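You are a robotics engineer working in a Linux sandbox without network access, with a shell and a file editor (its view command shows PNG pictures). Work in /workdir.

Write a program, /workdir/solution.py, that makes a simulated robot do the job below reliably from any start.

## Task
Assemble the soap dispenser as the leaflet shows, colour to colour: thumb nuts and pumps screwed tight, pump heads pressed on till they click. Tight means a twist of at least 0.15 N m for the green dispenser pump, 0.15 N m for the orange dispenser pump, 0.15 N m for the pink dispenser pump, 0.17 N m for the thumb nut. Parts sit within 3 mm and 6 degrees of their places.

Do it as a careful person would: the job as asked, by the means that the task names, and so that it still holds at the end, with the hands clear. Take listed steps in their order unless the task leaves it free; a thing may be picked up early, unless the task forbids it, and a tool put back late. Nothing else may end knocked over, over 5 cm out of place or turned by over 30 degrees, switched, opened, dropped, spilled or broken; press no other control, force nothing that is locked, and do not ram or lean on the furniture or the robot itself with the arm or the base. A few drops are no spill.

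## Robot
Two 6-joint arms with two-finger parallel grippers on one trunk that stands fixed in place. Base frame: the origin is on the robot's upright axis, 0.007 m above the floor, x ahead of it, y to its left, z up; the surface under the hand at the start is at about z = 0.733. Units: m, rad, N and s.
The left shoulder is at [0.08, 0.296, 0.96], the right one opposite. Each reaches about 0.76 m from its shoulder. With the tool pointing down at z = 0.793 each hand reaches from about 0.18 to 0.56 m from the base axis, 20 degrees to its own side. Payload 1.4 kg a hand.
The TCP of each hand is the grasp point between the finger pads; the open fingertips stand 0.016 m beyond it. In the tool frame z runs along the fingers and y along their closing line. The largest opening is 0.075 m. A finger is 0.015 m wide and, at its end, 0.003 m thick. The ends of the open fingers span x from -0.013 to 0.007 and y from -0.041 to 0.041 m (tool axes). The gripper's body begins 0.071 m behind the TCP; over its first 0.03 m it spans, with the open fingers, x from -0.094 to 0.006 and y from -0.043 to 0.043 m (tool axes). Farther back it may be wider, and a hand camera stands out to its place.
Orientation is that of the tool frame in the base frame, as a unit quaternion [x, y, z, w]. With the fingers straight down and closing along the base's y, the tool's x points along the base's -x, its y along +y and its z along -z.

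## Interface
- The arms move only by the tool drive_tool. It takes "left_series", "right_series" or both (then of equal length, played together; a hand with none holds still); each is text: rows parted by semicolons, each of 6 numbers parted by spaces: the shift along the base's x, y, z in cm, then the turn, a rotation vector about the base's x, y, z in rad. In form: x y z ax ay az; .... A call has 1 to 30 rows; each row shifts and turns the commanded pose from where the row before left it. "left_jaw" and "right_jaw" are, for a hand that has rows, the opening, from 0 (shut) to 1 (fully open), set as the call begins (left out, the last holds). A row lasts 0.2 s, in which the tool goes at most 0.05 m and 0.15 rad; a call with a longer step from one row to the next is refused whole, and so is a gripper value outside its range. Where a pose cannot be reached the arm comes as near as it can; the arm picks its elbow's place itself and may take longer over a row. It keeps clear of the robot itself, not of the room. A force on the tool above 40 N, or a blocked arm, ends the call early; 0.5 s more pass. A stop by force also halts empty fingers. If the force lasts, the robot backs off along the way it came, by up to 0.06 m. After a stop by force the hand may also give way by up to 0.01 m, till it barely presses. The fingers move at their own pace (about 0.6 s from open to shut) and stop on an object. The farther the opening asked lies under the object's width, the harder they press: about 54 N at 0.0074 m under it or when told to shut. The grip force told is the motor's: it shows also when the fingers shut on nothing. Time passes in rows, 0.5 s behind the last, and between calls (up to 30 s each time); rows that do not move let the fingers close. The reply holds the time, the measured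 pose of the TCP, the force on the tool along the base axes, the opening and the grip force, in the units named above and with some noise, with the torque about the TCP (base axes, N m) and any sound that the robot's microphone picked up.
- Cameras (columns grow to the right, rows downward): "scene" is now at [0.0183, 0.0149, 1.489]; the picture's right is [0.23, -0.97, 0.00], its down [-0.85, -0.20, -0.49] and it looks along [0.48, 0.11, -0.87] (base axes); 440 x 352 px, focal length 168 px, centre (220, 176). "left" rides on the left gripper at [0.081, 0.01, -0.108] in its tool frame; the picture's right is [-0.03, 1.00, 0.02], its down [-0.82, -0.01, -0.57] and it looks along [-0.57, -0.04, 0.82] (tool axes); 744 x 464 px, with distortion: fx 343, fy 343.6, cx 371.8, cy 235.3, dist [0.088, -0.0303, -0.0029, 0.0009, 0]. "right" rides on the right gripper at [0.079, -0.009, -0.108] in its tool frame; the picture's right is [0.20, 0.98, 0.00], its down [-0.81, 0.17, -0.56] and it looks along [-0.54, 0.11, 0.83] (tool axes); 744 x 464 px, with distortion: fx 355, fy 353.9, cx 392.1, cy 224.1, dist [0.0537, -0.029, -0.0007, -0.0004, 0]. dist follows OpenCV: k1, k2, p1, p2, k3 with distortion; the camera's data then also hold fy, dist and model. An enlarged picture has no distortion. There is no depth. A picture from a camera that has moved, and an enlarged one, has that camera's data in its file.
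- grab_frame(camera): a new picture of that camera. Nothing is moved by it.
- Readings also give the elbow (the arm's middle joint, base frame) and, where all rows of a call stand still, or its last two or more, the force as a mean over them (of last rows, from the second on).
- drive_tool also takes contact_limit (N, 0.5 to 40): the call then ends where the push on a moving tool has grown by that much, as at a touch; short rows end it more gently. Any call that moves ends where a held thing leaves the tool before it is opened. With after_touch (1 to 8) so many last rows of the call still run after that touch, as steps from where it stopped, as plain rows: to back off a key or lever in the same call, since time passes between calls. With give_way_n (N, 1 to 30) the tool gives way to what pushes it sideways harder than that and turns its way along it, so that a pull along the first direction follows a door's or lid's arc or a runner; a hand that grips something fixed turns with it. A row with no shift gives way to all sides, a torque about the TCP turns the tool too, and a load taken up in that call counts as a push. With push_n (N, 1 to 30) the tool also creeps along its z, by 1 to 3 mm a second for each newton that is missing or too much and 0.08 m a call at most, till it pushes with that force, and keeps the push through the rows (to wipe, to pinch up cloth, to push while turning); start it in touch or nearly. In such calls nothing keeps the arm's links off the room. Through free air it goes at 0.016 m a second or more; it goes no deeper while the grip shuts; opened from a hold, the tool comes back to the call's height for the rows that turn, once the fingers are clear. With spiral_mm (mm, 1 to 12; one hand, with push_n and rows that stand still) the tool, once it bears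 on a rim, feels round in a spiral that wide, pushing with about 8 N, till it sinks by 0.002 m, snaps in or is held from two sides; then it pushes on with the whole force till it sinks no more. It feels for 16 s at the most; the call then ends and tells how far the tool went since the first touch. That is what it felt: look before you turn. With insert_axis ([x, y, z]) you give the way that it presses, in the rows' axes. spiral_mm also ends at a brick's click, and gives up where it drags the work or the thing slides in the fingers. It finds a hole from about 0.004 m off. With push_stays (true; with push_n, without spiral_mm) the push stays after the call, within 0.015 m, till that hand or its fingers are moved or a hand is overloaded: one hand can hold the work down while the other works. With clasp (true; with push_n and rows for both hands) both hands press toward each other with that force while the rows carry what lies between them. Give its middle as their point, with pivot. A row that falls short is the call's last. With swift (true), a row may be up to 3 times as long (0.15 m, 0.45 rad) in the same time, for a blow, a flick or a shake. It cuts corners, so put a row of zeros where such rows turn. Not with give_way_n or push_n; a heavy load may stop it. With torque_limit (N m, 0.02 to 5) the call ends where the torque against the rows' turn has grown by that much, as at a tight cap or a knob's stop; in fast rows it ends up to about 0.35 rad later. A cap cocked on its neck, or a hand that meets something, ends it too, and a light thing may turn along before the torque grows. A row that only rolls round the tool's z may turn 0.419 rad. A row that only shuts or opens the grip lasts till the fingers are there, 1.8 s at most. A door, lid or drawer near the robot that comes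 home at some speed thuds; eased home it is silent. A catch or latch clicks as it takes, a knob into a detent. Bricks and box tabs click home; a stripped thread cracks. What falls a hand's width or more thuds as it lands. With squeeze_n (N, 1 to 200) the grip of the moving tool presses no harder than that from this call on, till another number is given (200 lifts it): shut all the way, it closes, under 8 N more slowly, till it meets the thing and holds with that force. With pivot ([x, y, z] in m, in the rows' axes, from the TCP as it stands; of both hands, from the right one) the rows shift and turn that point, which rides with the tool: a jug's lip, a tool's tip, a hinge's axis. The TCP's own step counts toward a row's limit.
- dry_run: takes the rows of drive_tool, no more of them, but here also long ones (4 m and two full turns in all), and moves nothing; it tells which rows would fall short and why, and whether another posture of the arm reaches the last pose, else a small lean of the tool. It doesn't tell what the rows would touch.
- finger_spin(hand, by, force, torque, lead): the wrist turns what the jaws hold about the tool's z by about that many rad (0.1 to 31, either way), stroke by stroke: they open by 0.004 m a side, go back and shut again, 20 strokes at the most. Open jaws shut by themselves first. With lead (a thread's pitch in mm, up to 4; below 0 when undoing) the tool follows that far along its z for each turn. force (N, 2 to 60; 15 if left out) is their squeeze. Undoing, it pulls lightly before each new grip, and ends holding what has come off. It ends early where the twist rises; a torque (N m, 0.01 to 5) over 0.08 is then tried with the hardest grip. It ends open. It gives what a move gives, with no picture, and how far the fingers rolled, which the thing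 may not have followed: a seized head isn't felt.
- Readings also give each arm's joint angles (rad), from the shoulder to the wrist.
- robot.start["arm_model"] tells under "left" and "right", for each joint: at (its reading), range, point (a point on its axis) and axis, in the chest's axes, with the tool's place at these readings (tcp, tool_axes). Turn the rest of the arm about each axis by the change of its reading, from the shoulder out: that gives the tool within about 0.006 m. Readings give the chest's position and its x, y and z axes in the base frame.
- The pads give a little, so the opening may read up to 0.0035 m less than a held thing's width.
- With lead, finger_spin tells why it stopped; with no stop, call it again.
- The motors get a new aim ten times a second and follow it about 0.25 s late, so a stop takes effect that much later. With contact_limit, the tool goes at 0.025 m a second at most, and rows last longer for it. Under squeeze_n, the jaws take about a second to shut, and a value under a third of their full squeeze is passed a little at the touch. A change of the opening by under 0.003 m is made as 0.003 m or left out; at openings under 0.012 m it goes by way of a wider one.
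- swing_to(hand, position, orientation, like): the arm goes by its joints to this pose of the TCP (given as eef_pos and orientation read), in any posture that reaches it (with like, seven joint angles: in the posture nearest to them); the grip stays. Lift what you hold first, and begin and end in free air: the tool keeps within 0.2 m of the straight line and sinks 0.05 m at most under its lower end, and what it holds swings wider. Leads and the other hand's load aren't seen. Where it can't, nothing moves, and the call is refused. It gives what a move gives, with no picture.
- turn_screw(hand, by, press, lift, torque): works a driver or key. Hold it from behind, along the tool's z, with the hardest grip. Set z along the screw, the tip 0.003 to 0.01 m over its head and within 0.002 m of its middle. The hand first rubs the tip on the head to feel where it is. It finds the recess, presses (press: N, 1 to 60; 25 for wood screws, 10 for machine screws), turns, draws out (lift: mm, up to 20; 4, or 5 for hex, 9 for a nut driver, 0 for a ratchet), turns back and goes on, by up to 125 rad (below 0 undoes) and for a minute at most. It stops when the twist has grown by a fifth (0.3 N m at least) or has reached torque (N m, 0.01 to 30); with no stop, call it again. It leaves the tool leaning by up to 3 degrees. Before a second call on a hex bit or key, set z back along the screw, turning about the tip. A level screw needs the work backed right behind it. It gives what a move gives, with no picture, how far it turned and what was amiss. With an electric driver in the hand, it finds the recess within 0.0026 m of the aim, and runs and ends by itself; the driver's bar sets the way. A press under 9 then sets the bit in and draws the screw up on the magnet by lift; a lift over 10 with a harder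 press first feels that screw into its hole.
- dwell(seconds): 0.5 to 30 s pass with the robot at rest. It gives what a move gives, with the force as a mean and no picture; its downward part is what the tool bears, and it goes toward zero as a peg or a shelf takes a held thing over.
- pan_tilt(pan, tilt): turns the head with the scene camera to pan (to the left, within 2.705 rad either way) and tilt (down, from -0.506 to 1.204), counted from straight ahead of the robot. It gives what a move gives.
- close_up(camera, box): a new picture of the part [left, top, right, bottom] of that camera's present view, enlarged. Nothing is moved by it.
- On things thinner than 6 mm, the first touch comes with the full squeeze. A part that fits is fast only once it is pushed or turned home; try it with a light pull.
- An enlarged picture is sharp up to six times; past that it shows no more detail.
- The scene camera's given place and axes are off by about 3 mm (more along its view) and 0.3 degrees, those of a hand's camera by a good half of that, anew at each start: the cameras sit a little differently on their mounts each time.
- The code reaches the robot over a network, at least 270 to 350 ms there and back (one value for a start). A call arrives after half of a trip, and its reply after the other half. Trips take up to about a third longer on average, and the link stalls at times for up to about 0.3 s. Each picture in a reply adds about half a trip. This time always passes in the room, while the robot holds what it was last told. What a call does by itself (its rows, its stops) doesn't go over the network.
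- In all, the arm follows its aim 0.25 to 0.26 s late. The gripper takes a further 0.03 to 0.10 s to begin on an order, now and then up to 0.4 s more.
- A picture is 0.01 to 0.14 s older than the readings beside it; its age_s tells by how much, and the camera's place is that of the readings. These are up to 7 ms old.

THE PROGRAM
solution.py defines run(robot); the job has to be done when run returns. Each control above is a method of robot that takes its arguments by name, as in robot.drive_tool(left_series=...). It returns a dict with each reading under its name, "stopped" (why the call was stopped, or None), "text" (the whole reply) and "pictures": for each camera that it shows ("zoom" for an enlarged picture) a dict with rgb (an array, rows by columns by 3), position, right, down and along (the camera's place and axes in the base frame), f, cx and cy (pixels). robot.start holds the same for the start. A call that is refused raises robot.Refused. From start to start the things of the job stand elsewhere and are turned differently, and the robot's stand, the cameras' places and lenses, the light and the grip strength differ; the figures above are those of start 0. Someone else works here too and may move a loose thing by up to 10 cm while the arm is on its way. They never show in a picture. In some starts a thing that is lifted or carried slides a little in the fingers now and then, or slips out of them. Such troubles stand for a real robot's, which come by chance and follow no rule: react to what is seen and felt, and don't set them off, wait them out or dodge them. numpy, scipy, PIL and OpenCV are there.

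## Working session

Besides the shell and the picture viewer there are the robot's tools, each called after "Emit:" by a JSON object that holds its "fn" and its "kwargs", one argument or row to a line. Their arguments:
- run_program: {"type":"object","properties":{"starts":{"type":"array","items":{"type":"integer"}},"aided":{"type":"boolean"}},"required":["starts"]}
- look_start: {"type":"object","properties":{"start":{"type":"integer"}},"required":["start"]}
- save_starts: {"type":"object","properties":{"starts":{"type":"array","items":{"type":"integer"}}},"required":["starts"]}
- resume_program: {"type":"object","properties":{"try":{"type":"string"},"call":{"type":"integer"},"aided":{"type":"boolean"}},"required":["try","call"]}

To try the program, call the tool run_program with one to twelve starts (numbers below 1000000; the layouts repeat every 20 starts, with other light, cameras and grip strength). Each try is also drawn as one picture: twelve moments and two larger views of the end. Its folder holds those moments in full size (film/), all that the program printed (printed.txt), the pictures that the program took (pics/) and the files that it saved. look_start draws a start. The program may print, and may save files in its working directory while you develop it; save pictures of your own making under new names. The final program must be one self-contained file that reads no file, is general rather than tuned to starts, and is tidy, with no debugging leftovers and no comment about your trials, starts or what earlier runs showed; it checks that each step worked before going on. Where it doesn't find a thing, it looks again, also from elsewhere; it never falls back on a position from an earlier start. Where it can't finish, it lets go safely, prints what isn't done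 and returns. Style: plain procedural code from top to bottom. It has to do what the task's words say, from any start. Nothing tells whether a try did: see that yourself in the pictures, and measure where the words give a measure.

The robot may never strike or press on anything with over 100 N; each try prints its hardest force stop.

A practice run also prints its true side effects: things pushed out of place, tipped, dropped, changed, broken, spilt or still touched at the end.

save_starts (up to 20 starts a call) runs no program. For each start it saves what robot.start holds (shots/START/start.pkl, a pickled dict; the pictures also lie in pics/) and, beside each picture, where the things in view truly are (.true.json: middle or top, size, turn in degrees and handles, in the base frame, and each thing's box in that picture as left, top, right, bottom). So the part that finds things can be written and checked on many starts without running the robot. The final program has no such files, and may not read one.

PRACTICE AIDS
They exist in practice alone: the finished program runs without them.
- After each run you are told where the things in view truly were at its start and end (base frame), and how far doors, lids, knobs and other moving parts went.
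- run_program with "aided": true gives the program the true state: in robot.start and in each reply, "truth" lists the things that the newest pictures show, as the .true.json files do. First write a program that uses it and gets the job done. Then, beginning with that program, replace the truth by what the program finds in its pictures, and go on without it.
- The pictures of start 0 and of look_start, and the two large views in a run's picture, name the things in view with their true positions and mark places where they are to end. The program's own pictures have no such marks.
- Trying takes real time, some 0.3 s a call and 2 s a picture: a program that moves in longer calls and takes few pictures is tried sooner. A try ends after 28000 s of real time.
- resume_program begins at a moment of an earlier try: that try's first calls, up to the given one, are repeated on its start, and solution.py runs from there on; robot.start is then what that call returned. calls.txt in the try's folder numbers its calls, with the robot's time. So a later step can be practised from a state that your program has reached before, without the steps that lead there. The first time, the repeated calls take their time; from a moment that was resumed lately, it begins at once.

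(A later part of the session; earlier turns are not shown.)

```bash
cd /workdir && cat src/a_kin.py src/b_model.py
```

```text
import itertools

import cv2
import numpy as np
from scipy.spatial.transform import Rotation

HANDS = ("left", "right")
UP = np.array([0.0, 0.0, 1.0])


def require(condition, trouble):
    if not condition:
        raise RuntimeError(trouble)


# ---------------------------------------------------------------- geometry

def unit(v):
    v = np.asarray(v, float)
    return v / (np.linalg.norm(v, axis=-1, keepdims=True) + 1e-12)


def rot(v):
    return cv2.Rodrigues(np.asarray(v, float))[0]


def rotvec(R):
    return Rotation.from_matrix(R).as_rotvec()


def pose(p=(0, 0, 0), R=None):
    T = np.eye(4)
    T[:3, 3] = p
    if R is not None:
        T[:3, :3] = R
    return T


def inv(T):
    return pose(-T[:3, :3].T @ T[:3, 3], T[:3, :3].T)


def apply(T, p):
    return np.asarray(p, float) @ T[:3, :3].T + T[:3, 3]


def spin(angle):
    return pose(R=rot(UP * angle))


def shifted(T, d):
    T = np.array(T)
    T[..., :3, 3] += d
    return T


def nudged(T, d):
    """T shifted by d[:3] and turned about its own origin by d[3:], both in the outer axes."""
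    return pose(T[:3, 3] + d[:3], rot(d[3:6]) @ T[:3, :3])


def gap(A, B):
    """The nudge that takes pose A to pose B."""
    return np.r_[B[:3, 3] - A[:3, 3], rotvec(B[:3, :3] @ A[:3, :3].T)]


def wrap(a):
    return (a + np.pi) % (2 * np.pi) - np.pi


def tool_axes(heading, lean):
    """Fingers closing level, leaning from straight down toward the heading."""
    return rot(UP * heading) @ rot([0, np.pi - lean, 0])


# ---------------------------------------------------------------- kinematics

JOINT_AXIS = (2, 1, 1, 1, 2, 0)
LINKS = np.array([[0.02, 0, 0], [0, 0, 0.264], [0.245, 0, 0.06], [0.074, 0, 0], [0, 0, 0], [0.1663, 0, -0.044]])
FLANGE = np.array([[0.0, 0, 1], [0, 1, 0], [-1, 0, 0]])
JOINT_LOW = np.array([-2.5, -1.536, -1.536, -1.536, -1.536, -2.059])
JOINT_HIGH = np.array([2.5, 2.059, 1.483, 1.536, 1.536, 2.059])
JOINT_ZERO = np.array([0, 0, np.pi / 2, 0, np.pi / 2, 0])
JOINT_SIGN = {"left": np.array([-1, 1, 1, 1, 1, -1]), "right": np.array([1, 1, 1, 1, -1, 1])}
ARM_BASE = {"left": np.array([0.06, 0.3, 0.96]), "right": np.array([0.06, -0.3, 0.96])}


def chain(hand, q):
    """Joint places, joint axes and tool pose for joint angles of any batch shape."""
    q = np.asarray(q, float)
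    batch = q.shape[:-1]
    R = np.broadcast_to(np.eye(3), batch + (3, 3))
    p = np.broadcast_to(ARM_BASE[hand], batch + (3,))
    places, axes = [], []
    for j, k in enumerate(JOINT_AXIS):
        places.append(p)
        axes.append(R[..., k])
        a, b = (k + 1) % 3, (k + 2) % 3
        M = np.zeros(batch + (3, 3))
        M[..., k, k] = 1
        M[..., a, a] = M[..., b, b] = np.cos(q[..., j])
        M[..., b, a] = np.sin(q[..., j])
        M[..., a, b] = -M[..., b, a]
        R = R @ M
        p = p + R @ LINKS[j]
    T = np.zeros(batch + (4, 4))
    T[..., :3, :3], T[..., :3, 3], T[..., 3, 3] = R @ FLANGE, p, 1
    return np.stack(places, -2), np.stack(axes, -2), T


def fk(hand, q):
    return chain(hand, q)[2]


def jacobian(hand, q):
    places, axes, T = chain(hand, q)
    return np.r_[np.cross(axes, T[:3, 3] - places).T, axes.T]


def ik(hand, T):
    """Joint angles for tool poses, and how far (rad) they stay from limits and from a stretched arm."""
    R = T[..., :3, :3] @ FLANGE.T
    w = T[..., :3, 3] - R @ LINKS[5] - ARM_BASE[hand]
    q1 = np.arctan2(w[..., 1], w[..., 0])
    c, s = np.cos(q1)[..., None], np.sin(q1)[..., None]
    ahead, side = c * R[..., 0, :] + s * R[..., 1, :], c * R[..., 1, :] - s * R[..., 0, :]
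    q5 = np.arcsin(np.clip(side[..., 0], -1, 1))
    q6 = np.arctan2(-side[..., 2], side[..., 1])
    pitch = np.arctan2(-R[..., 2, 0], ahead[..., 0])
    r = np.hypot(w[..., 0], w[..., 1]) - LINKS[0, 0] - LINKS[3, 0] * np.cos(pitch)
    h = w[..., 2] + LINKS[3, 0] * np.sin(pitch)
    upper, fore = LINKS[1, 2], np.linalg.norm(LINKS[2])
    cos_bend = (r * r + h * h - upper ** 2 - fore ** 2) / (2 * upper * fore)
    bend = np.arccos(np.clip(cos_bend, -1, 1))
    q2 = np.arctan2(r, h) - np.arctan2(fore * np.sin(bend), upper + fore * np.cos(bend))
    q3 = bend - np.arctan2(LINKS[2, 0], LINKS[2, 2])
    q = np.stack([q1, q2, q3, wrap(pitch - q2 - q3), q5, q6], -1)
    room = np.minimum(q - JOINT_LOW, JOINT_HIGH - q).min(-1)
    return q, np.minimum(room, np.where(cos_bend < 1, bend, 1 - cos_bend) - 0.25)


# ---------------------------------------------------------------- the kit

ANY, WOOD, BROWN, DESK, BLACK, STEEL, CHROME, WHITE, GREEN, ORANGE, PINK = range(11)
COLOURS = {GREEN: "green", ORANGE: "orange", PINK: "pink"}
PAINT = np.array([[80, 70, 50], [112, 72, 32], [75, 42, 18], [50, 70, 55], [22, 19, 16], [105, 92, 72],
                  [95, 82, 65], [175, 158, 135], [38, 95, 45], [160, 66, 20], [160, 80, 80]], float)
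BOX, ROD, HOLE = range(3)
POCKET_PITCH, POST_X, FLOOR_Z, SHOULDER_Z, STUD_Z, RACK_X, RACK_Z, DESK_Z = 66, 120, 3.5, 83.8, 101.5, 220, 53.8, -12.5
BAR_TOP, PUMP_Z, HEAD_Z = 91.7, 92.7, 115
RACK_HOLES = (-135, -55, 25)
CONTENTS = {"bottle": COLOURS, "bar": [BLACK], "pump": COLOURS, "head": COLOURS, "nut": [CHROME, CHROME]}
# Heights (mm) over its seat at which a part meets the rim of its counterpart, and at which it comes to rest on it.
DROPS = {"bottle": (20, 0), "bar": (18, 0), "nut": (10, 5.8), "pump": (10.5, 7.1), "head": (12.3, 9.8)}

# The world frame stands on the board under the holder's middle: x along the holder, y to the leaflet.
WORLD = {"size": 1.0, "parts": []}


def box(paint, x, y, z, rounding=0.0):
    ends = np.array([x, y, z], float)
    return [BOX, paint, *ends.mean(1), *np.abs(ends[:, 1] - ends[:, 0]) / 2, rounding]


def rod(paint, x, y, z, radius, rounding=0.0, kind=ROD):
    return [kind, paint, x, y, (z[0] + z[1]) / 2, radius, radius, (z[1] - z[0]) / 2, rounding]


def span(middle, half):
    return middle - half, middle + half


def kit(millimetres):
    """Metres at this kit's size for millimetres of the drawing."""
    return np.asarray(millimetres, float) * WORLD["size"] / 1000


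def solids(rows):
    rows = np.array(rows, float)
    return np.c_[rows[:, :2], kit(rows[:, 2:])]


def part_shape(kind, paint):
    """A part's solids; z runs up from its seat and its front faces -y."""
    if kind == "bottle":
        return solids([box(paint, span(0, 23), span(0, 19), (0, 79.8), 4.1), rod(paint, 0, 0, (79.8, 99.7), 10.05, 0.7),
                       box(WHITE, span(0, 17.1), (-19.3, -19), (27.7, 61.4)),
                       box(WHITE, span(0, 17.1), (19, 19.3), (27.7, 61.4)), rod(paint, 0, 0, (5, 99.7), 6.8, kind=HOLE)])
    if kind == "bar":
        return solids([box(BLACK, span(0, 135), span(0, 17), (0, 7.9))]
                      + [rod(BLACK, i * POCKET_PITCH, 0, (0, 7.9), 11.6, kind=HOLE) for i in (-1, 0, 1)]
                      + [rod(BLACK, x, 0, (0, 7.9), 4, kind=HOLE) for x in (-POST_X, POST_X)])
    if kind == "nut":
        return solids([rod(CHROME, 0, 0, (0, 13.4), 11.9, 1.0), rod(BLACK, 0, 0, (0, 11), 3.6, kind=HOLE)])
    if kind == "pump":
        return solids([rod(paint, 0, 0, (0, 15.1), 15, 0.7), rod(WHITE, 0, 0, (-43.7, 0), 2.6),
                       rod(WHITE, 0, 0, (15.1, 22.3), 6.5), rod(WHITE, 0, 0, (22.3, 33.8), 4, 0.5)])
    return solids([rod(paint, 0, 0, (0, 18.8), 11), rod(paint, 0, 0, (20.6, 21), 9),
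                   box(paint, span(0, 4), (-28, -6), (12.9, 19.7), 1.8), rod(paint, 0, 0, (0, 12), 5.2, kind=HOLE)])


def new_part(kind, paint):
    shape = part_shape(kind, paint)
    solid = shape[shape[:, 0] != HOLE]
    outline = np.concatenate([contour(solid, np.full(3, side), 0.002)[0] for side in (1.0, -1.0)])
    return {"kind": kind, "paint": paint, "name": (COLOURS.get(paint, "") + " " + kind).strip(), "shape": shape,
            "outline": outline, "middle": shape[0, 2:5], "radius": np.linalg.norm(outline - shape[0, 2:5], axis=1).max(),
            "T": None, "last": None, "sure": False, "landmark": False, "fitted": False}


def middle_of(part):
    return apply(part["T"], part["middle"])


def resting_poses(part):
    """The ways in which a part can lie on a level top with its middle over the origin, the upright one first."""
    side, flipped = rot([np.pi / 2, 0, 0]), rot([np.pi, 0, 0])
    attitudes = {"bottle": [np.eye(3), side, side @ rot(UP * np.pi / 2)], "bar": [np.eye(3), side],
                 "nut": [np.eye(3), side, flipped], "pump": [side],
                 "head": [np.eye(3), side @ rot(UP * 1.3), side @ rot(UP * -1.3), flipped]}[part["kind"]]
    return [pose(-np.r_[(R @ part["middle"])[:2], (part["outline"] @ R[2]).min()], R) for R in attitudes]


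def board_shape(order):
    """The desk, the board and all that is fixed to it; order gives the pockets' colours from the left."""
    rows = [box(WOOD, span(0, 288.8), (-203.9, 93.9), (DESK_Z, 0)), box(DESK, (-560, 420), (-232, 220), (-30, DESK_Z)),
            box(STEEL, span(0, 134.6), span(0, 28), (0, FLOOR_Z)), box(BROWN, (200, 240), (-169.7, 60), (45.8, RACK_Z)),
            box(BROWN, (200, 240), (-169.7, -162.1), (0, 45.8)), box(BROWN, (200, 240), (52.4, 60), (0, 45.8))]
    for s in (-1, 1):
        rows += [rod(CHROME, s * POST_X, 0, (FLOOR_Z, SHOULDER_Z), 6), rod(CHROME, s * POST_X, 0, (SHOULDER_Z, STUD_Z), 2.8),
                 box(BROWN, span(0, 99.7), (s * 28, s * 40.4), (0, FLOOR_Z)),
                 box(BROWN, (s * 134.6, s * 147.3), span(0, 19.9), (0, FLOOR_Z)),
                 box(BROWN, span(s * 97, 2.6), (-116.6, -73.1), (0, 11.7))]
        rows += [rod(STEEL, s * x, y, (FLOOR_Z, 3.8), 2.9) for x, y in ((72, 34.5), (72, -34.5), (141.7, 0))]
    for i, colour in zip((-1, 0, 1), order):
        x = i * POCKET_PITCH
        rows += [box(colour, span(x, 19), span(0, 15), (FLOOR_Z, 3.7)), box(colour, span(x, 21.1), (-22.9, -22.6), (7.3, 20)),
                 rod(BROWN, 60 * i - 60, -159.8, (0, 6.9), 3.1)]
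        for s in (-1, 1):
            rows += [box(BLACK, span(x, 26.6), (s * 22.6, s * 20), (FLOOR_Z, 23.4)),
                     box(BLACK, (x + s * 26.6, x + s * 24), span(0, 22.6), (FLOOR_Z, 23.4))]
    return solids(rows)


def bodies():
    return [WORLD["board"]] + [p for p in WORLD["parts"] if p["T"] is not None]


def index_of(part):
    return next(i for i, b in enumerate(bodies()) if b is part)


def parts_of(kind):
    return [p for p in WORLD["parts"] if p["kind"] == kind]


def rack_seats():
    return [pose(kit([RACK_X, y, RACK_Z])) for y in RACK_HOLES]


def seats_of(part):
    """The free places in which a part may end."""
    if part["paint"] in COLOURS:
        across = [(WORLD["order"].index(part["paint"]) - 1) * POCKET_PITCH]
    else:
        across = [-POST_X, POST_X] if part["kind"] == "nut" else [0]
    height = {"bottle": FLOOR_Z, "bar": SHOULDER_Z, "nut": BAR_TOP, "pump": PUMP_Z, "head": HEAD_Z}[part["kind"]]
    taken = [p["T"][0, 3] for p in parts_of(part["kind"]) if p["fitted"] and p is not part]
    return [pose(kit([x, 0, height])) for x in across if all(abs(kit(x) - t) > 0.02 for t in taken)]
```

```bash
cd /workdir && cat src/c_vis.py src/d_arm.py
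```

```text
# ---------------------------------------------------------------- seeing

OPPONENT = np.array([[0.58, 0.58, 0.58], [1.4, -1.4, 0], [0.6, 0.6, -1.2]])


def project(view, X):
    d = (X - view["T"][:3, 3]) @ view["T"][:3, :3]
    return d[..., :2] / np.maximum(d[..., 2:], 1e-3) * view["f"] + view["c"], d[..., 2]


def rays(view, uv):
    """Directions through pixels, scaled so that their multiples are depths."""
    d = (np.asarray(uv, float) - view["c"]) / view["f"]
    return np.concatenate([d, np.ones(d.shape[:-1] + (1,))], -1) @ view["T"][:3, :3].T


def crossings(shape, origin, d):
    """Where each ray enters and leaves each solid, and the axis of the face that it enters by."""
    d = np.where(np.abs(d) < 1e-7, 1e-7, d).astype(np.float32)
    o, half = (origin - shape[:, 2:5]).astype(np.float32), shape[:, 5:8].astype(np.float32)
    middle = [-o[:, k] / d[:, k, None] for k in range(3)]
    reach = [half[:, k] / np.abs(d[:, k, None]) for k in range(3)]
    curved = shape[:, 0] != BOX
    flat = (d[:, :2] ** 2).sum(1)[:, None]
    aside = d[:, :1] * o[curved, 1] - d[:, 1:2] * o[curved, 0]
    inside = half[curved, 0] ** 2 - aside ** 2 / flat
    for k in (0, 1):
        middle[k][:, curved] = -(d[:, :2] @ o[curved, :2].T) / flat
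        reach[k][:, curved] = np.where(inside > 0, np.sqrt(np.abs(inside) / flat), -1)
    near = [m - r for m, r in zip(middle, reach)]
    enter = np.maximum(np.maximum(near[0], near[1]), near[2])
    leave = np.minimum(np.minimum(middle[0] + reach[0], middle[1] + reach[1]), middle[2] + reach[2])
    return enter, leave, np.where(enter == near[2], 2, enter == near[1])


def cast(bodies, view, uv):
    """Depth, body index, paint and face of what each pixel should show."""
    directions, n = rays(view, uv), len(uv)
    depth, owner = np.full(n, 9.0), np.full(n, -1)
    paint, face = np.zeros(n, int), np.zeros(n, int)
    for i, body in enumerate(bodies):
        shape = body["shape"]
        origin, d = apply(inv(body["T"]), view["T"][:3, 3]), directions @ body["T"][:3, :3]
        radius = np.linalg.norm(np.abs(shape[:, 2:5]) + shape[:, 5:8], axis=1).max()
        near = np.flatnonzero(origin @ origin - (d @ origin) ** 2 / (d * d).sum(1) < radius ** 2)
        if not len(near):
            continue
        enter, leave, side = crossings(shape, origin, d[near])
        for h in np.flatnonzero(shape[:, 0] == HOLE):
            bored = (enter > enter[:, h, None] - 1e-5) & (enter < leave[:, h, None]) & (shape[:, 0] != HOLE)
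            enter, side = np.where(bored, leave[:, h, None] + 1e-5, enter), np.where(bored, 3, side)
        enter = np.where((enter < leave) & (enter > 0.01) & (shape[:, 0] != HOLE), enter, 9)
        first, rows = enter.argmin(1), np.arange(len(near))
        won = enter[rows, first] < depth[near]
        at = near[won]
        depth[at], owner[at] = enter[rows, first][won], i
        paint[at], face[at] = shape[first[won], 1], side[rows, first][won]
    return depth, owner, paint, face


def contour(shape, eye, step):
    """Points along a shape's edges seen from the eye: sharp place, rounded place and tangent."""
    sharp, tangent, first, second, rounding = [], [], [], [], []

    def add(points, along, a, b, r):
        sharp.append(points)
        for pile, value in ((tangent, along), (first, a), (second, b), (rounding, r)):
            pile.append(np.broadcast_to(value, points.shape))

    def ticks(half):
        n = int(np.clip(2 * half / step, 1, 20 + 300 * half))
        return ((np.arange(n) + 0.5) / n * 2 - 1)[:, None] * half

    E = np.eye(3)
    for kind, paint, *numbers in shape:
        middle, half, r = np.array(numbers[:3]), np.array(numbers[3:6]), numbers[6]
        if paint == DESK:
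            continue
        thin = half < 0.0003
        toward = np.sign(eye - middle)
        if kind == BOX:
            for k in np.flatnonzero(~thin):
                a, b = (k + 1) % 3, (k + 2) % 3
                line = middle + ticks(half[k] - r) * E[k]
                for sa, sb in ((1, 1), (1, -1), (-1, 1)):
                    if not (sa < 0 and thin[a] or sb < 0 and thin[b]):
                        na, nb = E[a] * sa * toward[a], E[b] * sb * toward[b]
                        add(line + (na + nb) * half, E[k], na, nb, r)
            continue
        angle = np.linspace(0, 2 * np.pi, int(np.clip(2 * np.pi * half[0] / step, 10, 90)), endpoint=False)
        out = np.stack([np.cos(angle), np.sin(angle), 0 * angle], 1)
        for s in (toward[2],) if thin[2] else (1, -1):
            add(middle + (out + s * UP) * half, out[:, [1, 0, 2]] * [-1, 1, 0], out, s * UP, r)
        away = np.hypot(*(eye - middle)[:2])
        if kind == ROD and away > half[0] and not thin[2]:
            for s in (1, -1):
                a = np.arctan2(eye[1] - middle[1], eye[0] - middle[0]) + s * np.arccos(half[0] / away)
                out = np.array([np.cos(a), np.sin(a), 0])
                add(middle + out * half + ticks(half[2] - r) * UP, UP, out, out, 0.0)
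    sharp, tangent, first, second, rounding = map(np.concatenate, (sharp, tangent, first, second, rounding))
    fa, fb = (((eye - sharp) * n).sum(1, keepdims=True) for n in (first, second))
    out = unit(np.where(fa * fb < 0, first * np.abs(fb) + second * np.abs(fa), first + second))
    return sharp, sharp + rounding * (out - first - second), tangent


def in_sight(view, uv, margin=3):
    h, w = view["rgb"].shape[:2]
    ok = (uv[:, 0] > margin) & (uv[:, 0] < w - 1 - margin) & (uv[:, 1] > margin) & (uv[:, 1] < h - 1 - margin)
    at = np.clip(uv, 0, [w - 1, h - 1]).astype(int)
    return ok & (view["hidden"][at[:, 1], at[:, 0]] == 0)


def expected_edges(view, bodies, wanted, spacing=5):
    """Visible edge points of the wanted bodies, with the paints to either side of them."""
    piles = []
    for i in wanted:
        T = bodies[i]["T"]
        eye = apply(inv(T), view["T"][:3, 3])
        sharp, local, tangent = contour(bodies[i]["shape"], eye, spacing * np.linalg.norm(eye) / view["f"])
        piles.append((apply(T, sharp), tangent @ T[:3, :3].T, local, np.full(len(local), i)))
    sharp, tangent, local, owner = (np.concatenate(p) for p in zip(*piles))
    uv, depth = project(view, sharp)
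    keep = in_sight(view, uv) & (depth > 0.03)
    sharp, tangent, local, owner, uv, depth = (a[keep] for a in (sharp, tangent, local, owner, uv, depth))
    normal = unit(project(view, sharp + 1e-4 * tangent)[0] - uv)[:, ::-1] * [-1, 1]
    sides = np.r_[uv - 1.2 * normal, uv + 1.2 * normal, uv]
    seen, who, paint, face = (a.reshape(3, -1) for a in cast(bodies, view, sides))
    differs = (paint[0] != paint[1]) | (face[0] != face[1]) | (np.abs(seen[0] - seen[1]) > 0.008)
    keep = differs & (seen[2] > depth - 0.0008)
    return {"local": local[keep], "owner": owner[keep], "normal": normal[keep], "paints": paint[:2, keep].T}


def placed(edges, bodies):
    T = np.array([b["T"] for b in bodies])[edges["owner"]]
    return np.einsum("nij,nj->ni", T[:, :3, :3], edges["local"]) + T[:, :3, 3]


def profiles(view, edges, uv, reach):
    """How much the picture looks like each expected edge, at whole pixels along its normal."""
    n = edges["normal"]
    line = (uv[:, None] + np.arange(-reach - 1, reach + 2)[:, None] * n[:, None]).astype(np.float32)
    along = (n[:, None, ::-1] * [-1.5, 1.5]).astype(np.float32)
    strip = sum(cv2.remap(view["soft"], line + s * along, None, cv2.INTER_LINEAR, borderMode=cv2.BORDER_REPLICATE)
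                for s in (-1, 0, 1)) / 3
    step = strip[:, 2:] - strip[:, :-2]
    seen = step / (cv2.blur(strip, (7, 1))[:, 1:-1] + 10) @ OPPONENT.T
    a, b = edges["paints"].T
    wanted = unit(np.log((PAINT[b] + 10) / (PAINT[a] + 10)) @ OPPONENT.T)
    strength = np.linalg.norm(seen, axis=2)
    agree = np.clip((seen * wanted[:, None]).sum(2) / (strength + 1e-6) + 0.15, 0, 1) ** 2
    unsure = (a == b) | np.isin(a, (ANY, CHROME)) | np.isin(b, (ANY, CHROME))
    score = np.where(unsure[:, None], 0.6, agree) * strength ** 2 / (strength ** 2 + 0.2 ** 2)
    return score.astype(np.float32), np.linalg.norm(step, axis=2)


def candidates(score, slope, count=3):
    """Sub-pixel offsets and scores of the best few steps in each profile."""
    a, b, c = slope[:, :-2], slope[:, 1:-1], slope[:, 2:]
    worth = np.where((b >= a) & (b > c), score[:, 1:-1] * np.sqrt(b / (b.max(1, keepdims=True) + 1e-6)), 0)
    offset = np.arange(b.shape[1]) - (b.shape[1] - 1) / 2 + np.clip((a - c) / np.minimum(2 * (a - 2 * b + c), -1e-6), -1, 1)
    best = np.argsort(-worth, axis=1)[:, :count]
    return np.take_along_axis(offset, best, 1), np.take_along_axis(worth, best, 1)


def spread(shift, turn):
    """Square root of the covariance of a nudge, from its deviations in m and in degrees."""
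    return np.diag(np.r_[np.broadcast_to(shift, 3), np.radians(np.broadcast_to(turn, 3))])


def edge_rates(view, edges, X, pivot):
    """Pixels that each edge moves along its normal for a nudge of its body about the pivot."""
    uv, depth = project(view, X)
    n = edges["normal"]
    g = np.c_[n * view["f"], -(n * (uv - view["c"])).sum(1)] / depth[:, None] @ view["T"][:3, :3].T
    return np.c_[g, np.cross(X - pivot, g)]


def search(score, rates, start, width):
    """The most likely step, in deviations, by repeated sampling of the edge profiles."""
    rng = np.random.default_rng(0)
    pick = rng.permutation(len(score))[:450]
    score, rates = score[pick], rates[pick].astype(np.float32)
    reach = (score.shape[1] - 1) // 2
    rows = np.arange(len(score)) * score.shape[1]
    mean, cover = np.zeros(len(start)), np.eye(len(start)) * width ** 2
    for _ in range(9):
        blur = np.clip(0.22 * np.sqrt(np.median(((rates @ cover) * rates).sum(1))), 0.8, 6)
        table = cv2.GaussianBlur(cv2.dilate(score, np.ones((1, 2 * int(blur) + 1))), (0, 1), blur)
        table[:, [0, -1]] = table.mean()
        steps = rng.multivariate_normal(mean, cover, 700).astype(np.float32)
        at = np.clip(steps @ rates.T + reach + 0.5, 0, 2 * reach).astype(int)
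        merit = table.ravel()[rows + at].mean(1) - 0.002 * ((steps + start) ** 2).sum(1)
        best = steps[np.argsort(-merit)[:25]]
        mean, cover = best[:10].mean(0), 0.9 * np.cov(best.T) + 0.1 * cover
    return mean


def align(views, bodies, wanted, moving, pivot, root, coarse=1.0):
    """Nudge the moving things (bodies or a view) until the wanted bodies' edges lie on the pictured ones.

    Returns the mean edge score, the share of edges found and the remaining covariance of the nudge."""
    begun = [m["T"] for m in moving]
    sign = -1 if "rgb" in moving[0] else 1
    state = np.zeros(root.shape[1])
    result = {"score": 0.0, "found": 0.0, "count": 0, "cover": root @ root.T, "far": 0.0}
    for width in [w * coarse for w in (1.3, 0.4) if coarse] + [0, 0]:
        sets = []
        for view in views:
            edges = expected_edges(view, bodies, wanted, 9 if width and len(wanted) > 1 else 4)
            if len(edges["owner"]) >= 6:
                X = placed(edges, bodies)
                sets.append((view, edges, project(view, X)[0], sign * edge_rates(view, edges, X, pivot) @ root))
        if not sets:
            return result
        rates = np.concatenate([s[3] for s in sets])
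        reach = int(np.clip(2.5 * width * np.median(np.linalg.norm(rates, axis=1)), 6, 70))
        score, slope = (np.concatenate(p) for p in zip(*(profiles(*s[:3], reach) for s in sets)))
        if width:
            step = search(score, rates, state, width)
        else:
            offsets, worth = candidates(score, slope)
            step, rows = np.zeros(len(state)), np.arange(len(score))
            for scale in (3, 2.2, 1.6, 1.2, 1, 1):
                likely = worth / (1 + ((offsets - (rates @ step)[:, None]) / scale) ** 2) ** 2
                best = likely.argmax(1)
                weight = likely[rows, best] / (0.5 + len(rows) / 150)
                H = rates.T @ (rates * weight[:, None]) + np.eye(len(state))
                step = np.linalg.solve(H, rates.T @ (weight * offsets[rows, best]) - state)
            result = {"score": likely.max(1).mean(), "found": (likely.max(1) > 0.08).mean(), "count": len(rows),
                      "cover": root @ np.linalg.inv(H) @ root.T, "far": np.linalg.norm(state + step)}
        state = state + step
        move = nudged(pose(pivot), root @ state) @ pose(-pivot)
        for m, T in zip(moving, begun):
            m["T"] = move @ T
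    return result


def softened(rgb):
    return cv2.GaussianBlur(rgb.astype(np.float32), (0, 0), 0.8)


def view_of(picture):
    axes = np.stack([picture["right"], picture["down"], picture["along"]], 1)
    rgb = np.asarray(picture["rgb"])
    return {"rgb": rgb, "soft": softened(rgb), "f": picture["f"],
            "c": np.array([picture["cx"], picture["cy"]]) - 0.5, "hidden": np.zeros(rgb.shape[:2], np.uint8),
            "T": pose(picture["position"], Rotation.from_matrix(axes).as_matrix())}


# ---------------------------------------------------------------- where the hands truly are

# Per arm: joint offsets, sag per N m, the mount's nudge, the camera's nudge, passing joint errors. Last: the scale.
ERRORS = {"left": slice(0, 30), "right": slice(30, 60)}
PASSING = np.radians([0.06, 0.05, 0.05, 0.06, 0.06, 0.06])
ARM_DOUBT = np.r_[np.radians([0.8, 0.8, 1, 3, 2.5, 3]), np.radians([0.001, 0.03, 0.05, 0.12, 0.25, 0.001]),
                  0.013, 0.01, 0.007, np.radians([0.45, 0.45, 0.5]), [0.0018] * 3, np.radians([0.2] * 3), PASSING]
ARM_GUESS = np.r_[np.zeros(6), np.radians([0, 0.035, 0.02, 0.33, 0.45, 0]), 0, 0, 0, 0, -0.011, 0, np.zeros(12)]
PLAY = np.radians([0.13, 0.03, 0.0, 0.02, 0.10, 0.03])
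FRICTION = np.array([0.007, 0.013, 0.011, 0.011, 0.009, 0.006])
STIFFNESS = np.array([80.0, 80, 80, 10, 10, 10])
FULL_OPENING = 0.075
CALIBRATION = {}
ARM = {"left": {}, "right": {}}


def weight_torques(hand, q):
    places, axes, T = chain(hand, q)
    middles = [places[..., 1:3, :].mean(-2), places[..., 2:4, :].mean(-2), places[..., 3:5, :].mean(-2), places[..., 4, :],
               T[..., :3, 3] + T[..., :3, :3] @ [-0.04, 0, -0.09]]
    torques = np.zeros(np.shape(q))
    for link, (mass, middle) in enumerate(zip((1.3, 1.0, 0.45, 0.4, 0.75), middles), 2):
        lever = middle[..., None, :] - places[..., :link, :]
        torques[..., :link] += (np.cross(lever, -9.81 * mass * UP) * axes[..., :link, :]).sum(-1)
    return torques


def joint_errors(hand, q, x):
    e = x[ERRORS[hand]]
    return e[:6] + e[6:12] * weight_torques(hand, q) + e[24:]


def mounting(hand, x):
    return WORLD["base"] @ nudged(pose(ARM_BASE[hand]), x[ERRORS[hand]][12:18]) @ pose(-ARM_BASE[hand])


def rescaled(T, factor):
    """Poses moved away from the head camera, whose pictures leave the kit's distance open."""
    T = np.array(T)
    T[..., :3, 3] = WORLD["eye"][:3, 3] + (T[..., :3, 3] - WORLD["eye"][:3, 3]) * factor
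    return T


def true_tool(hand, q, x=None):
    x = CALIBRATION["x"] if x is None else x
    return rescaled(mounting(hand, x) @ fk(hand, q + joint_errors(hand, q, x)), 1 + x[-1])
< truncated lines 298-422 >
...][:2], (0.84, 1.1), 0.058) for h in HANDS])
FINGER_BALLS = finger_balls()
PALM_BALLS = np.array([[x, y, -73, 15] for x in (-81, -57, -32, -8) for y in (-30, 0, 30)] + [[-82, 0, -95, 18]]
                      + [[-44, 0, z, 32] for z in (-100, -125, -150, -172)]) / 1000


def hand_balls(hand, opening):
    """Balls (x, y, z, radius) that fill the hand and its camera, in the tool frame."""
    mount = ARM[hand]["mount"]
    case = mount[:3, 3] - 0.02 * mount[:3, 2]
    stalk = np.c_[np.linspace([-0.01, 0, case[2]], case, 8), [0.007] * 7 + [0.019]]
    finger = FINGER_BALLS + [0, opening / 2, 0, 0]
    return np.r_[finger, finger * [1, -1, 1, 1], PALM_BALLS, stalk]


def part_balls(part):
    """Balls that fill a part, in its own frame."""
    balls = []
    for kind, _, *numbers in part["shape"]:
        middle, half = np.array(numbers[:3]), np.array(numbers[3:6])
        radius = min(half.min(), 0.012)
        if kind != HOLE and radius > 0.001:
            counts = np.ceil(half / max(radius, 0.007) - 0.01).astype(int)
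            grid = np.meshgrid(*[np.linspace(radius - h, h - radius, n) for h, n in zip(half, counts)])
            balls += [[*(middle + p), radius] for p in np.stack(grid, -1).reshape(-1, 3)]
    return np.array(balls)


def arm_balls(hand, q, opening, load=None):
    """World places (batch, ball, 3) and radii of the balls that fill an arm and its load."""
    own = hand_balls(hand, opening)
    if load is not None:
        extra = part_balls(load)
        own = np.r_[own, np.c_[apply(load["in_hand"], extra[:, :3]), extra[:, 3]]]
    x = CALIBRATION["x"]
    places, axes, T = chain(hand, q + joint_errors(hand, q, x))
    limbs = [places[:, 4] + 0.055 * axes[:, 4], places[:, 3:5].mean(1) + 0.03 * axes[:, 4]]
    limbs += [places[:, 3] + (places[:, 2] - places[:, 3]) * t for t in np.linspace(0, 1, 6)]
    points = np.concatenate([own[:, :3] @ T[:, :3, :3].transpose(0, 2, 1) + T[:, None, :3, 3], np.stack(limbs, 1)], 1)
    eye = WORLD["eye"][:3, 3]
    return eye + (apply(mounting(hand, x), points) - eye) * (1 + x[-1]), np.r_[own[:, 3], 0.042, 0.042, [0.05] * 6]


def furniture():
    """Coarse solids of the board's fittings, the desk, the walls, the leaflet and the robot's own deck."""
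    rows = [box(ANY, span(0, 289), (-204, 94), (-40, 0)), box(ANY, span(0, 148), span(0, 41), (0, FLOOR_Z)),
            box(ANY, span(0, 93), span(0, 23), (0, 23.5)), box(ANY, (200, 240), (-170, 60), (0, RACK_Z))]
    rows += [rod(ANY, x, -160, (0, 7), 3.1) for x in (-120, -60, 0)]
    for s in (-1, 1):
        rows += [rod(ANY, s * POST_X, 0, (0, SHOULDER_Z), 6), rod(ANY, s * POST_X, 0, (0, STUD_Z), 3),
                 box(ANY, span(s * 97, 2.6), (-117, -73), (0, 12))]
    room = np.array([box(ANY, (-0.7, 0.7), (-0.24, 0.7), (-0.3, kit(DESK_Z))), box(ANY, (-1.2, -0.57), (-0.02, 1), (-1, 2)),
                     box(ANY, (-1.2, -0.61), (-0.12, 1), (-1, 2)), box(ANY, (0.58, 1), (-0.3, 1), (-1, 2)),
                     box(ANY, (0.42, 1), (0.02, 1), (-1, 2))])
    return [{"T": np.eye(4), "shape": solids(rows)}, {"T": np.eye(4), "shape": room},
            {"T": WORLD["base"], "shape": TRUNK}, WORLD["leaflet"]]


def distances(things, points, radii, enough=0.03):
    """The least gap between each set of balls and the things, counted up to enough."""
    flat = points.reshape(-1, 3).T.astype(np.float32, order="C")
    radii = np.broadcast_to(radii, points.shape[:-1]).ravel().astype(np.float32)
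    least = np.full(len(radii), enough, np.float32)
    low, high = (flat - radii).min(1, initial=9) - enough, (flat + radii).max(1, initial=-9) + enough
    for thing in things:
        shape, T = thing["shape"].astype(np.float32), thing["T"].astype(np.float32)
        middle, half = apply(T, shape[:, 2:5]), shape[:, 5:8] @ np.abs(T[:3, :3]).T
        close = ((middle + half > low) & (middle - half < high)).all(1)
        for i in np.flatnonzero(close & (shape[:, 0] != HOLE) & (shape[:, 5:7].min(1) > 0.001)):
            near = np.flatnonzero(flat[2] - radii < middle[i, 2] + half[i, 2] + enough)
            x, y, z = np.abs(T[:3, :3].T @ (flat[:, near] - middle[i, :, None].astype(np.float32)))
            hx, hy, hz = shape[i, 5:8]
            a, b = (x - hx, y - hy) if shape[i, 0] == BOX else (np.hypot(x, y) - hx, -1)
            outside = np.sqrt(np.maximum(a, 0) ** 2 + np.maximum(b, 0) ** 2 + np.maximum(z - hz, 0) ** 2)
            inside = np.minimum(np.maximum(np.maximum(a, b), z - hz), 0)
            least[near] = np.minimum(least[near], outside + inside - radii[near])
    return least.reshape(points.shape[:-1]).min(-1)


def obstacles(*ignored):
    return furniture() + [p for p in bodies()[1:] if not any(p is other for other in ignored)]


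def other_hand(hand):
    return HANDS[hand == "left"]


def trunk_room(hand, q):
    """The gap to the trunk as the robot's own guard reckons it, from the motors' angles."""
    balls, T = hand_balls(hand, FULL_OPENING), fk(hand, q)
    balls = balls[(balls[:, 3] > 0.012) | (balls[:, 2] > 0.012)]
    points = balls[:, :3] @ T[:, :3, :3].transpose(0, 2, 1) + T[:, None, :3, 3]
    return distances([{"T": np.eye(4), "shape": TRUNK}], points, balls[:, 3] + 0.014)


def clearance(hand, q, things):
    """Free room round the arm and its load at each set of joint angles, the other arm included."""
    arm, other = ARM[hand], other_hand(hand)
    points, radii = arm_balls(hand, q, max(arm["opening"], arm["jaw"]), arm["held"])
    theirs, their_radii = arm_balls(other, joints(other)[None], ARM[other]["opening"])
    between = np.linalg.norm(points[:, ::-3, None] - theirs[0, ::-3], axis=-1) - radii[::-3, None] - their_radii[::-3]
    return np.min([distances(things, points, radii), between.min((1, 2)) - 0.02, trunk_room(hand, q)], 0)


LEVERS = np.array([0.55, 0.55, 0.4, 0.25, 0.2, 0.15])


def find_route(hand, goal):
    """Joint waypoints to the goal that keep clear of everything, or None."""
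    start, things = joints(hand), obstacles(ARM[hand]["held"])
    ends = clearance(hand, np.array([start, goal]), things) - 0.002

    def length(a, b):
        return np.linalg.norm((a - b) * LEVERS, axis=-1)

    def free(a, b):
        q = np.linspace(a, b, int(length(a, b) / 0.012) + 2)
        wanted = np.minimum(np.minimum(ends[0] + 0.12 * length(q, start), ends[1] + 0.12 * length(q, goal)), 0.02)
        return (clearance(hand, q, things) >= wanted).all()

    def raised(q):
        T = true_tool(hand, q)
        inward = unit((apply(WORLD["base"], ARM_BASE[hand]) - T[:3, 3]) * [1, 1, 0])
        found, room = solve(hand, np.array([shifted(T, UP * up + inward * back) for up in (0.04, 0.08, 0.13, 0.19)
                                            for back in (0, 0.04, 0.09)]))
        return [p for p in found[room > 0.03] if free(q, p)]

    if free(start, goal):
        return [goal]
    outs, ins = [start] + raised(start), [goal] + raised(goal)
    pairs = sorted(((a, b) for a in outs for b in ins), key=lambda p: length(start, p[0]) + length(*p) + length(p[1], goal))
    for a, b in pairs[:25] + pairs[25::4]:
        if free(a, b):
            return [a, b, goal]
    rng = np.random.default_rng(1)
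    for attempt in range(150):
        a, b = outs[rng.integers(len(outs))], ins[rng.integers(len(ins))]
        via = a + (b - a) * rng.uniform(size=6)
        via[1:4] += (np.array([0.1, 0.0, 1.1]) - via[1:4]) * rng.uniform(0.2, 1) + rng.normal(size=3) * attempt / 500
        via = np.clip(via, JOINT_LOW + 0.05, JOINT_HIGH - 0.05)
        if free(a, via) and free(via, b):
            return [a, via, b, goal]
    return None


# ---------------------------------------------------------------- moving

def restate_aims(robot):
    """A stop resets both hands' commanded poses, from which all rows count; set them anew."""
    for hand, arm in ARM.items():
        T = fk(hand, arm["aim"])
        try:
            take_readings(robot.swing_to(hand=hand, position=T[:3, 3].tolist(),
                                         orientation=Rotation.from_matrix(T[:3, :3]).as_quat().tolist(),
                                         like=np.insert(arm["aim"] * JOINT_SIGN[hand] + JOINT_ZERO, 2, 0).tolist()))
        except robot.Refused as refusal:
            trace("refused", hand, refusal)
            arm["aim"] = arm["q"]


def drive(robot, hand, aims, jaw=None, **options):
    """Send the motors through these joint aims, a row or more for each. False if the robot stopped early."""
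    arm, rows = ARM[hand], []
    for aim in aims:
        aim = np.clip(aim, np.maximum(JOINT_LOW, [-9, -9, -1.2, -9, -9, -9]) + 0.005, JOINT_HIGH - 0.005)
        count = 1
        while True:
            poses = fk(hand, np.linspace(arm["aim"], aim, count + 1))
            steps = np.array([gap(a, b) for a, b in zip(poses, poses[1:])])
            excess = max(np.linalg.norm(steps[:, :3], axis=1).max() / 0.035, np.linalg.norm(steps[:, 3:], axis=1).max() / 0.145,
                         np.abs(aim - arm["aim"]).max() / count / 0.2) / (2.5 if options.get("swift") else 1)
            if excess <= 1:
                break
            count = max(count + 1, int(count * excess))
        rows += ["%.4f %.4f %.4f %.6f %.6f %.6f" % (*(s[:3] * 100), *s[3:]) for s in steps]
        arm["aim"] = aim
    if jaw is not None:
        arm["jaw"] = float(np.clip(jaw, 0, FULL_OPENING))
        options[hand + "_jaw"] = arm["jaw"] / FULL_OPENING
    for first in range(0, len(rows), 30):
        reply = robot.drive_tool(**{hand + "_series": ";".join(rows[first:first + 30])}, **options)
        take_readings(reply)
        arm["said"] = reply["text"]
        trace("drive", hand, reply)
        if reply["stopped"] or "out of reach" in reply["text"]:
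            arm["aim"] = arm["q"]
            restate_aims(robot)
            return False
    return True


def led(hand, path):
    """Aims that take the joints along a path in spite of their friction and play."""
    aims, last = [], joints(hand)
    ahead = np.clip(ARM[hand]["aim"] - last - ARM[hand]["bias"], -0.5 * FRICTION, 0.5 * FRICTION)
    for q in path:
        moves = np.abs(q - last) * LEVERS > 0.0003
        ahead, last = np.where(moves, np.sign(q - last) * FRICTION, ahead), np.where(moves, q, last)
        aims.append(last + ahead + ARM[hand]["bias"])
    return aims


def settle(robot, hand, T, tolerance=0.0007, points=None, upright=0.4):
    """Ease the tool to a pose close by; the miss is judged at world points that ride with it."""
    arm = ARM[hand]
    points = T[None, :3, 3] if points is None else np.atleast_2d(points)
    way = np.zeros(6)

    def misses(q):
        now = true_tool(hand, q)
        off = (apply(now @ inv(T), points) - points) * [1, 1, upright]
        return np.r_[off.ravel() / np.sqrt(len(points)), 0.03 * gap(T, now)[3:]]

    for attempt in range(8):
        miss = misses(joints(hand))
        if np.linalg.norm(miss) < tolerance * (1 + attempt / 8):
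            break
        rates = np.array([misses(joints(hand) + 1e-4 * e) - miss for e in np.eye(6)]).T / 1e-4
        options = []
        for chosen in itertools.product((0, 1), repeat=6):
            A = rates * chosen
            step = np.linalg.solve(A.T @ A + 0.02 ** 2 * np.eye(6), -A.T @ miss)
            options.append((np.linalg.norm(miss + A @ step) + 0.0003 * LEVERS @ chosen, step))
        step = min(options[1:], key=lambda option: option[0])[1]
        ahead = arm["aim"] - joints(hand) - arm["bias"]
        fresh = np.maximum(np.minimum(ahead * np.sign(step), 1.3 * FRICTION), 0.8 * FRICTION) * np.sign(step)
        ahead = np.where(step * way > 0, ahead, np.where(step != 0, fresh, np.clip(ahead, -0.5 * FRICTION, 0.5 * FRICTION)))
        way = np.sign(step)
        drive(robot, hand, [joints(hand) + arm["bias"] + ahead + step])
    trace("settle", hand, attempt, np.linalg.norm(misses(joints(hand))))


def straight(A, B, step):
    d = gap(A, B)
    count = int(max(np.linalg.norm(d[:3]) / step, np.linalg.norm(d[3:]) / 0.1)) + 1
    return np.array([nudged(A, d * (i + 1) / count) for i in range(count)])


def slide(robot, hand, T, step=0.008, jaw=None):
    """Move the tool in a straight line, or as far along it as the arm reaches."""
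    path, room = solve(hand, straight(tool(hand), T, step))
    path = path[np.minimum.accumulate(room) > -0.1]
    return len(path) > 0 and drive(robot, hand, led(hand, path), jaw)


def travel(robot, hand, goal):
    """Take the arm to these joint angles through free air."""
    arm, route = ARM[hand], find_route(hand, goal)
    if route is None:
        return False
    for q in route:
        if np.abs(q - joints(hand)).max() > 0.004:
            ease = min(0.5, 0.008 / np.linalg.norm((q - joints(hand)) * LEVERS))
            path = [joints(hand) + (q - joints(hand)) * t for t in (ease, 1 - ease, 1)]
            if not drive(robot, hand, led(hand, path)):
                return False
            arm["trips"] += 1
            arm["bias"] += np.clip(q - joints(hand), -0.02, 0.02) * (np.abs(arm["moved"]) > 0.02) / min(arm["trips"] + 2, 10)
    return True


def set_jaw(robot, hand, opening, **options):
    drive(robot, hand, [ARM[hand]["aim"]], opening, **options)


def strain(hand, q, force=(0, 0, 0), torque=(0, 0, 0)):
    """How far the aims have to lie beyond the joints for the tool to exert this world force and torque."""
    R = WORLD["base"][:3, :3]
    return jacobian(hand, q).T @ np.r_[R.T @ force, R.T @ torque] / STIFFNESS


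def park(robot, hand):
    """Fold an arm back to its own side, out of the head camera's and the other arm's way."""
    side = 1 if hand == "left" else -1
    q = np.array([[side * turn, -0.3, 0.4, 1.3, 0, 0] for turn in np.arange(0.7, -0.2, -0.1)])
    room = distances(obstacles(ARM[hand]["held"]), *arm_balls(hand, q, FULL_OPENING), 0.06)
    goal = q[np.argmax(room >= room.max() - 0.003)]
    return np.abs(goal - joints(hand)).max() < 0.15 or travel(robot, hand, goal)


def calibrate(robot, hand):
    """Look at the holder from several postures till the arm's errors are known."""
    rng = np.random.default_rng(2)
    n = 1500
    q = rng.uniform([-1.2, -0.3, -0.7, 0.2, -0.8, -1.8], [1.2, 1.0, 0.8, 1.45, 0.8, 1.8], (n, 6))
    camera = true_tool(hand, q) @ ARM[hand]["mount"]
    sight = np.einsum("nji,nj->ni", camera[:, :3, :3], [0, -0.04, 0] - camera[:, :3, 3])
    q = q[(np.abs(sight[:, 0]) < 0.5 * sight[:, 2]) & (np.abs(sight[:, 1] / sight[:, 2] + 0.2) < 0.25) & (sight[:, 2] < 0.45)]
    q = q[distances(obstacles(), *arm_balls(hand, q, FULL_OPENING), 0.06) > 0.055]
    q = q[(true_tool(hand, q)[:, 2, 3] > 0.16) & (clearance(hand, q, []) > 0.025)]
    visited = [joints(hand)]
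    located = 0
    while located < 5 and len(visited) < 10 and len(q):
        visited.append(q[np.linalg.norm(q[:, None] - np.array(visited), axis=2).min(1).argmax()])
        if travel(robot, hand, visited[-1]):
            located += locate_hand(robot, hand)["located"]
    return located >= 3
```

```bash
cd /workdir && sed -n 44,180p src/d_arm.py
```

```text
def true_tool(hand, q, x=None):
    x = CALIBRATION["x"] if x is None else x
    return rescaled(mounting(hand, x) @ fk(hand, q + joint_errors(hand, q, x)), 1 + x[-1])


def solve(hand, T):
    """Motor angles that truly bring the tool to world poses, and their room to the limits."""
    x = CALIBRATION["x"]
    q, room = ik(hand, inv(mounting(hand, x)) @ rescaled(T, 1 / (1 + x[-1])))
    q = q - joint_errors(hand, q, x)
    return q, np.minimum(room + 0.02, np.minimum(q - JOINT_LOW, JOINT_HIGH - q).min(-1))


def joints(hand):
    return ARM[hand]["q"] + ARM[hand]["play"]


def tool(hand):
    return true_tool(hand, joints(hand))


def true_camera(hand, x):
    mount = nudged(ARM[hand]["mount"], x[ERRORS[hand]][18:24])
    return true_tool(hand, joints(hand), x) @ pose(mount[:3, 3] * (1 + x[-1]), mount[:3, :3])


def take_readings(reply):
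    for hand, arm in ARM.items():
        q = (np.delete(reply[hand + "_joint angles"], 2) - JOINT_ZERO) * JOINT_SIGN[hand]
        T = pose(reply[hand + "_eef_pos"], Rotation.from_quat(reply[hand + "_orientation"]).as_matrix())
        weights = np.array([6, 6, 6, 1, 1, 1])
        A = np.r_[jacobian(hand, q) * weights[:, None], np.eye(6)]
        q = q + np.linalg.lstsq(A, np.r_[gap(fk(hand, q), T) * weights, np.zeros(6)], rcond=None)[0]
        moved = q - arm.get("q", q)
        arm.update(q=q, moved=moved, play=np.clip(arm["play"] - moved, -PLAY, PLAY), travel=arm["travel"] + np.abs(moved),
                   opening=reply[hand + "_opening"], wrench=np.r_[reply[hand + "_ft_force"], reply[hand + "_moment"]])
        carry(hand)


def carry(hand):
    part = ARM[hand]["held"]
    if part is not None:
        part["T"] = tool(hand) @ part["in_hand"]


def wake(robot):
    CALIBRATION.update(x=np.r_[ARM_GUESS, ARM_GUESS, 0.0], cover=np.diag(np.r_[ARM_DOUBT, ARM_DOUBT, 0.015] ** 2))
    for arm in ARM.values():
        arm.clear()
        arm.update(play=np.zeros(6), travel=np.zeros(6), held=None, bias=np.zeros(6), trips=0)
    take_readings(robot.start)
    for hand, arm in ARM.items():
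        arm.update(aim=arm["q"], jaw=FULL_OPENING, frame=robot.start["pictures"][hand]["rgb"].shape[1::-1],
                   lens=view_of(robot.start["pictures"][hand]))
        arm["mount"] = inv(fk(hand, arm["q"])) @ arm["lens"]["T"]


def hide_own_hand(view, hand):
    half, T = ARM[hand]["opening"] / 2 - 0.0015, tool(hand)
    finger = np.array([[8, 0, 18], [-6, 0, 18], [8, 6, 18], [-6, 6, 18], [8, 0, -70], [-70, 0, -42], [-96, 0, -70],
                       [8, 33, -45], [8, 33, -70], [-96, 33, -45]]) / 1000 + [0, half, 0]
    palm = np.array([[x, y, z] for x in (8, -96) for y in (-60, 60) for z in (-57, -85)]) / 1000
    for corners in (finger, finger * [1, -1, 1], palm):
        hull = cv2.convexHull(np.clip(project(view, apply(T, corners))[0], -2e4, 2e4).astype(np.int32))
        cv2.fillConvexPoly(view["hidden"], hull, 1)


def zoom_box(frame, middle, zoom):
    half = np.array(frame) / zoom / 2
    middle = np.clip(middle, half, frame - half)
    return [float(v) for v in np.r_[middle - half, middle + half]]


def hand_picture(robot, hand, at=None, zoom=1.0):
    arm, T = ARM[hand], true_camera(hand, CALIBRATION["x"])
    middle = np.zeros(2) if at is None else project(dict(arm["lens"], T=T), at)[0]
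    reply = robot.close_up(camera=hand, box=zoom_box(arm["frame"], middle, zoom))
    view = view_of(reply["pictures"]["zoom"])
    view["T"] = T
    hide_own_hand(view, hand)
    return view


def locate_hand(robot, hand, doubtful=None):
    """Take a picture, find the hand camera's true pose from it and improve the arm's calibration."""
    arm, x, cover = ARM[hand], CALIBRATION["x"], CALIBRATION["cover"]
    passing = np.arange(len(x))[ERRORS[hand]][24:]
    kept = np.ones(len(x))
    kept[passing] = np.exp(-arm["travel"] / 0.15 - 0.02)
    x, cover = x * kept, cover * np.outer(kept, kept)
    cover[passing, passing] += (1 - kept[passing] ** 2) * PASSING ** 2
    CALIBRATION.update(x=x, cover=cover)
    arm["travel"] = np.zeros(6)
    carry(hand)
    view = hand_picture(robot, hand)
    expected = view["T"]
    J = np.zeros((6, len(x)))
    for i in np.r_[ERRORS[hand], len(x) - 1]:
        J[:, i] = gap(expected, true_camera(hand, x + 1e-5 * np.eye(len(x))[i])) / 1e-5
    prior = 1.5 * J @ cover @ J.T + spread(0.001, 0.25) ** 2
    steady = [i for i, b in enumerate(bodies()) if b is not doubtful and b is not arm["held"] and b["landmark"]]
    fit = align([view], bodies(), steady, [view], expected[:3, 3], np.linalg.cholesky(prior))
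    view["located"] = fit["count"] > 60 and fit["found"] > 0.42 and fit["far"] < 6
    trace("locate", hand, fit, gap(expected, view["T"]))
    if view["located"]:
        known = np.linalg.inv(fit["cover"])
        gained = known - np.linalg.inv(prior)
        blunt = np.linalg.inv(np.eye(6) + gained @ spread(0.00012, 0.03) ** 2)
        cover = np.linalg.inv(np.linalg.inv(cover) + J.T @ blunt @ gained @ J)
        CALIBRATION.update(x=x + cover @ J.T @ blunt @ known @ gap(expected, view["T"]), cover=(cover + cover.T) / 2)
    view["T"] = true_camera(hand, CALIBRATION["x"])
    carry(hand)
    return view


# ---------------------------------------------------------------- keeping clear

def finger_balls():
    balls = []
    for z in (14.5, 10, 4, -3, -12, -22, -35, -52):
        radius = min(2.5 + 0.27 * (16 - z) + 0.0022 * (16 - z) ** 2, 28) / 2
        back = np.interp(-z, (-16, 0, 20, 37, 50), (-4, -19, -35, -55, -95)) + radius
        balls += [[x, radius, z, radius] for x in np.linspace(back, 6.5 - radius, 4)]
    return np.array(balls) / 1000


TRUNK = np.array([box(ANY, (-0.2, 0.156), (-0.5, 0.5), (0.81, 0.848)), rod(ANY, 0, 0, (0, 1.6), 0.06)]
                 + [rod(ANY, *ARM_BASE[h][:2], (0.84, 1.1), 0.058) for h in HANDS])
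FINGER_BALLS = finger_balls()
PALM_BALLS = np.array([[x, y, -73, 15] for x in (-81, -57, -32, -8) for y in (-30, 0, 30)] + [[-82, 0, -95, 18]]
                      + [[-44, 0, z, 32] for z in (-100, -125, -150, -172)]) / 1000


def hand_balls(hand, opening):
    """Balls (x, y, z, radius) that fill the hand and its camera, in the tool frame."""
```

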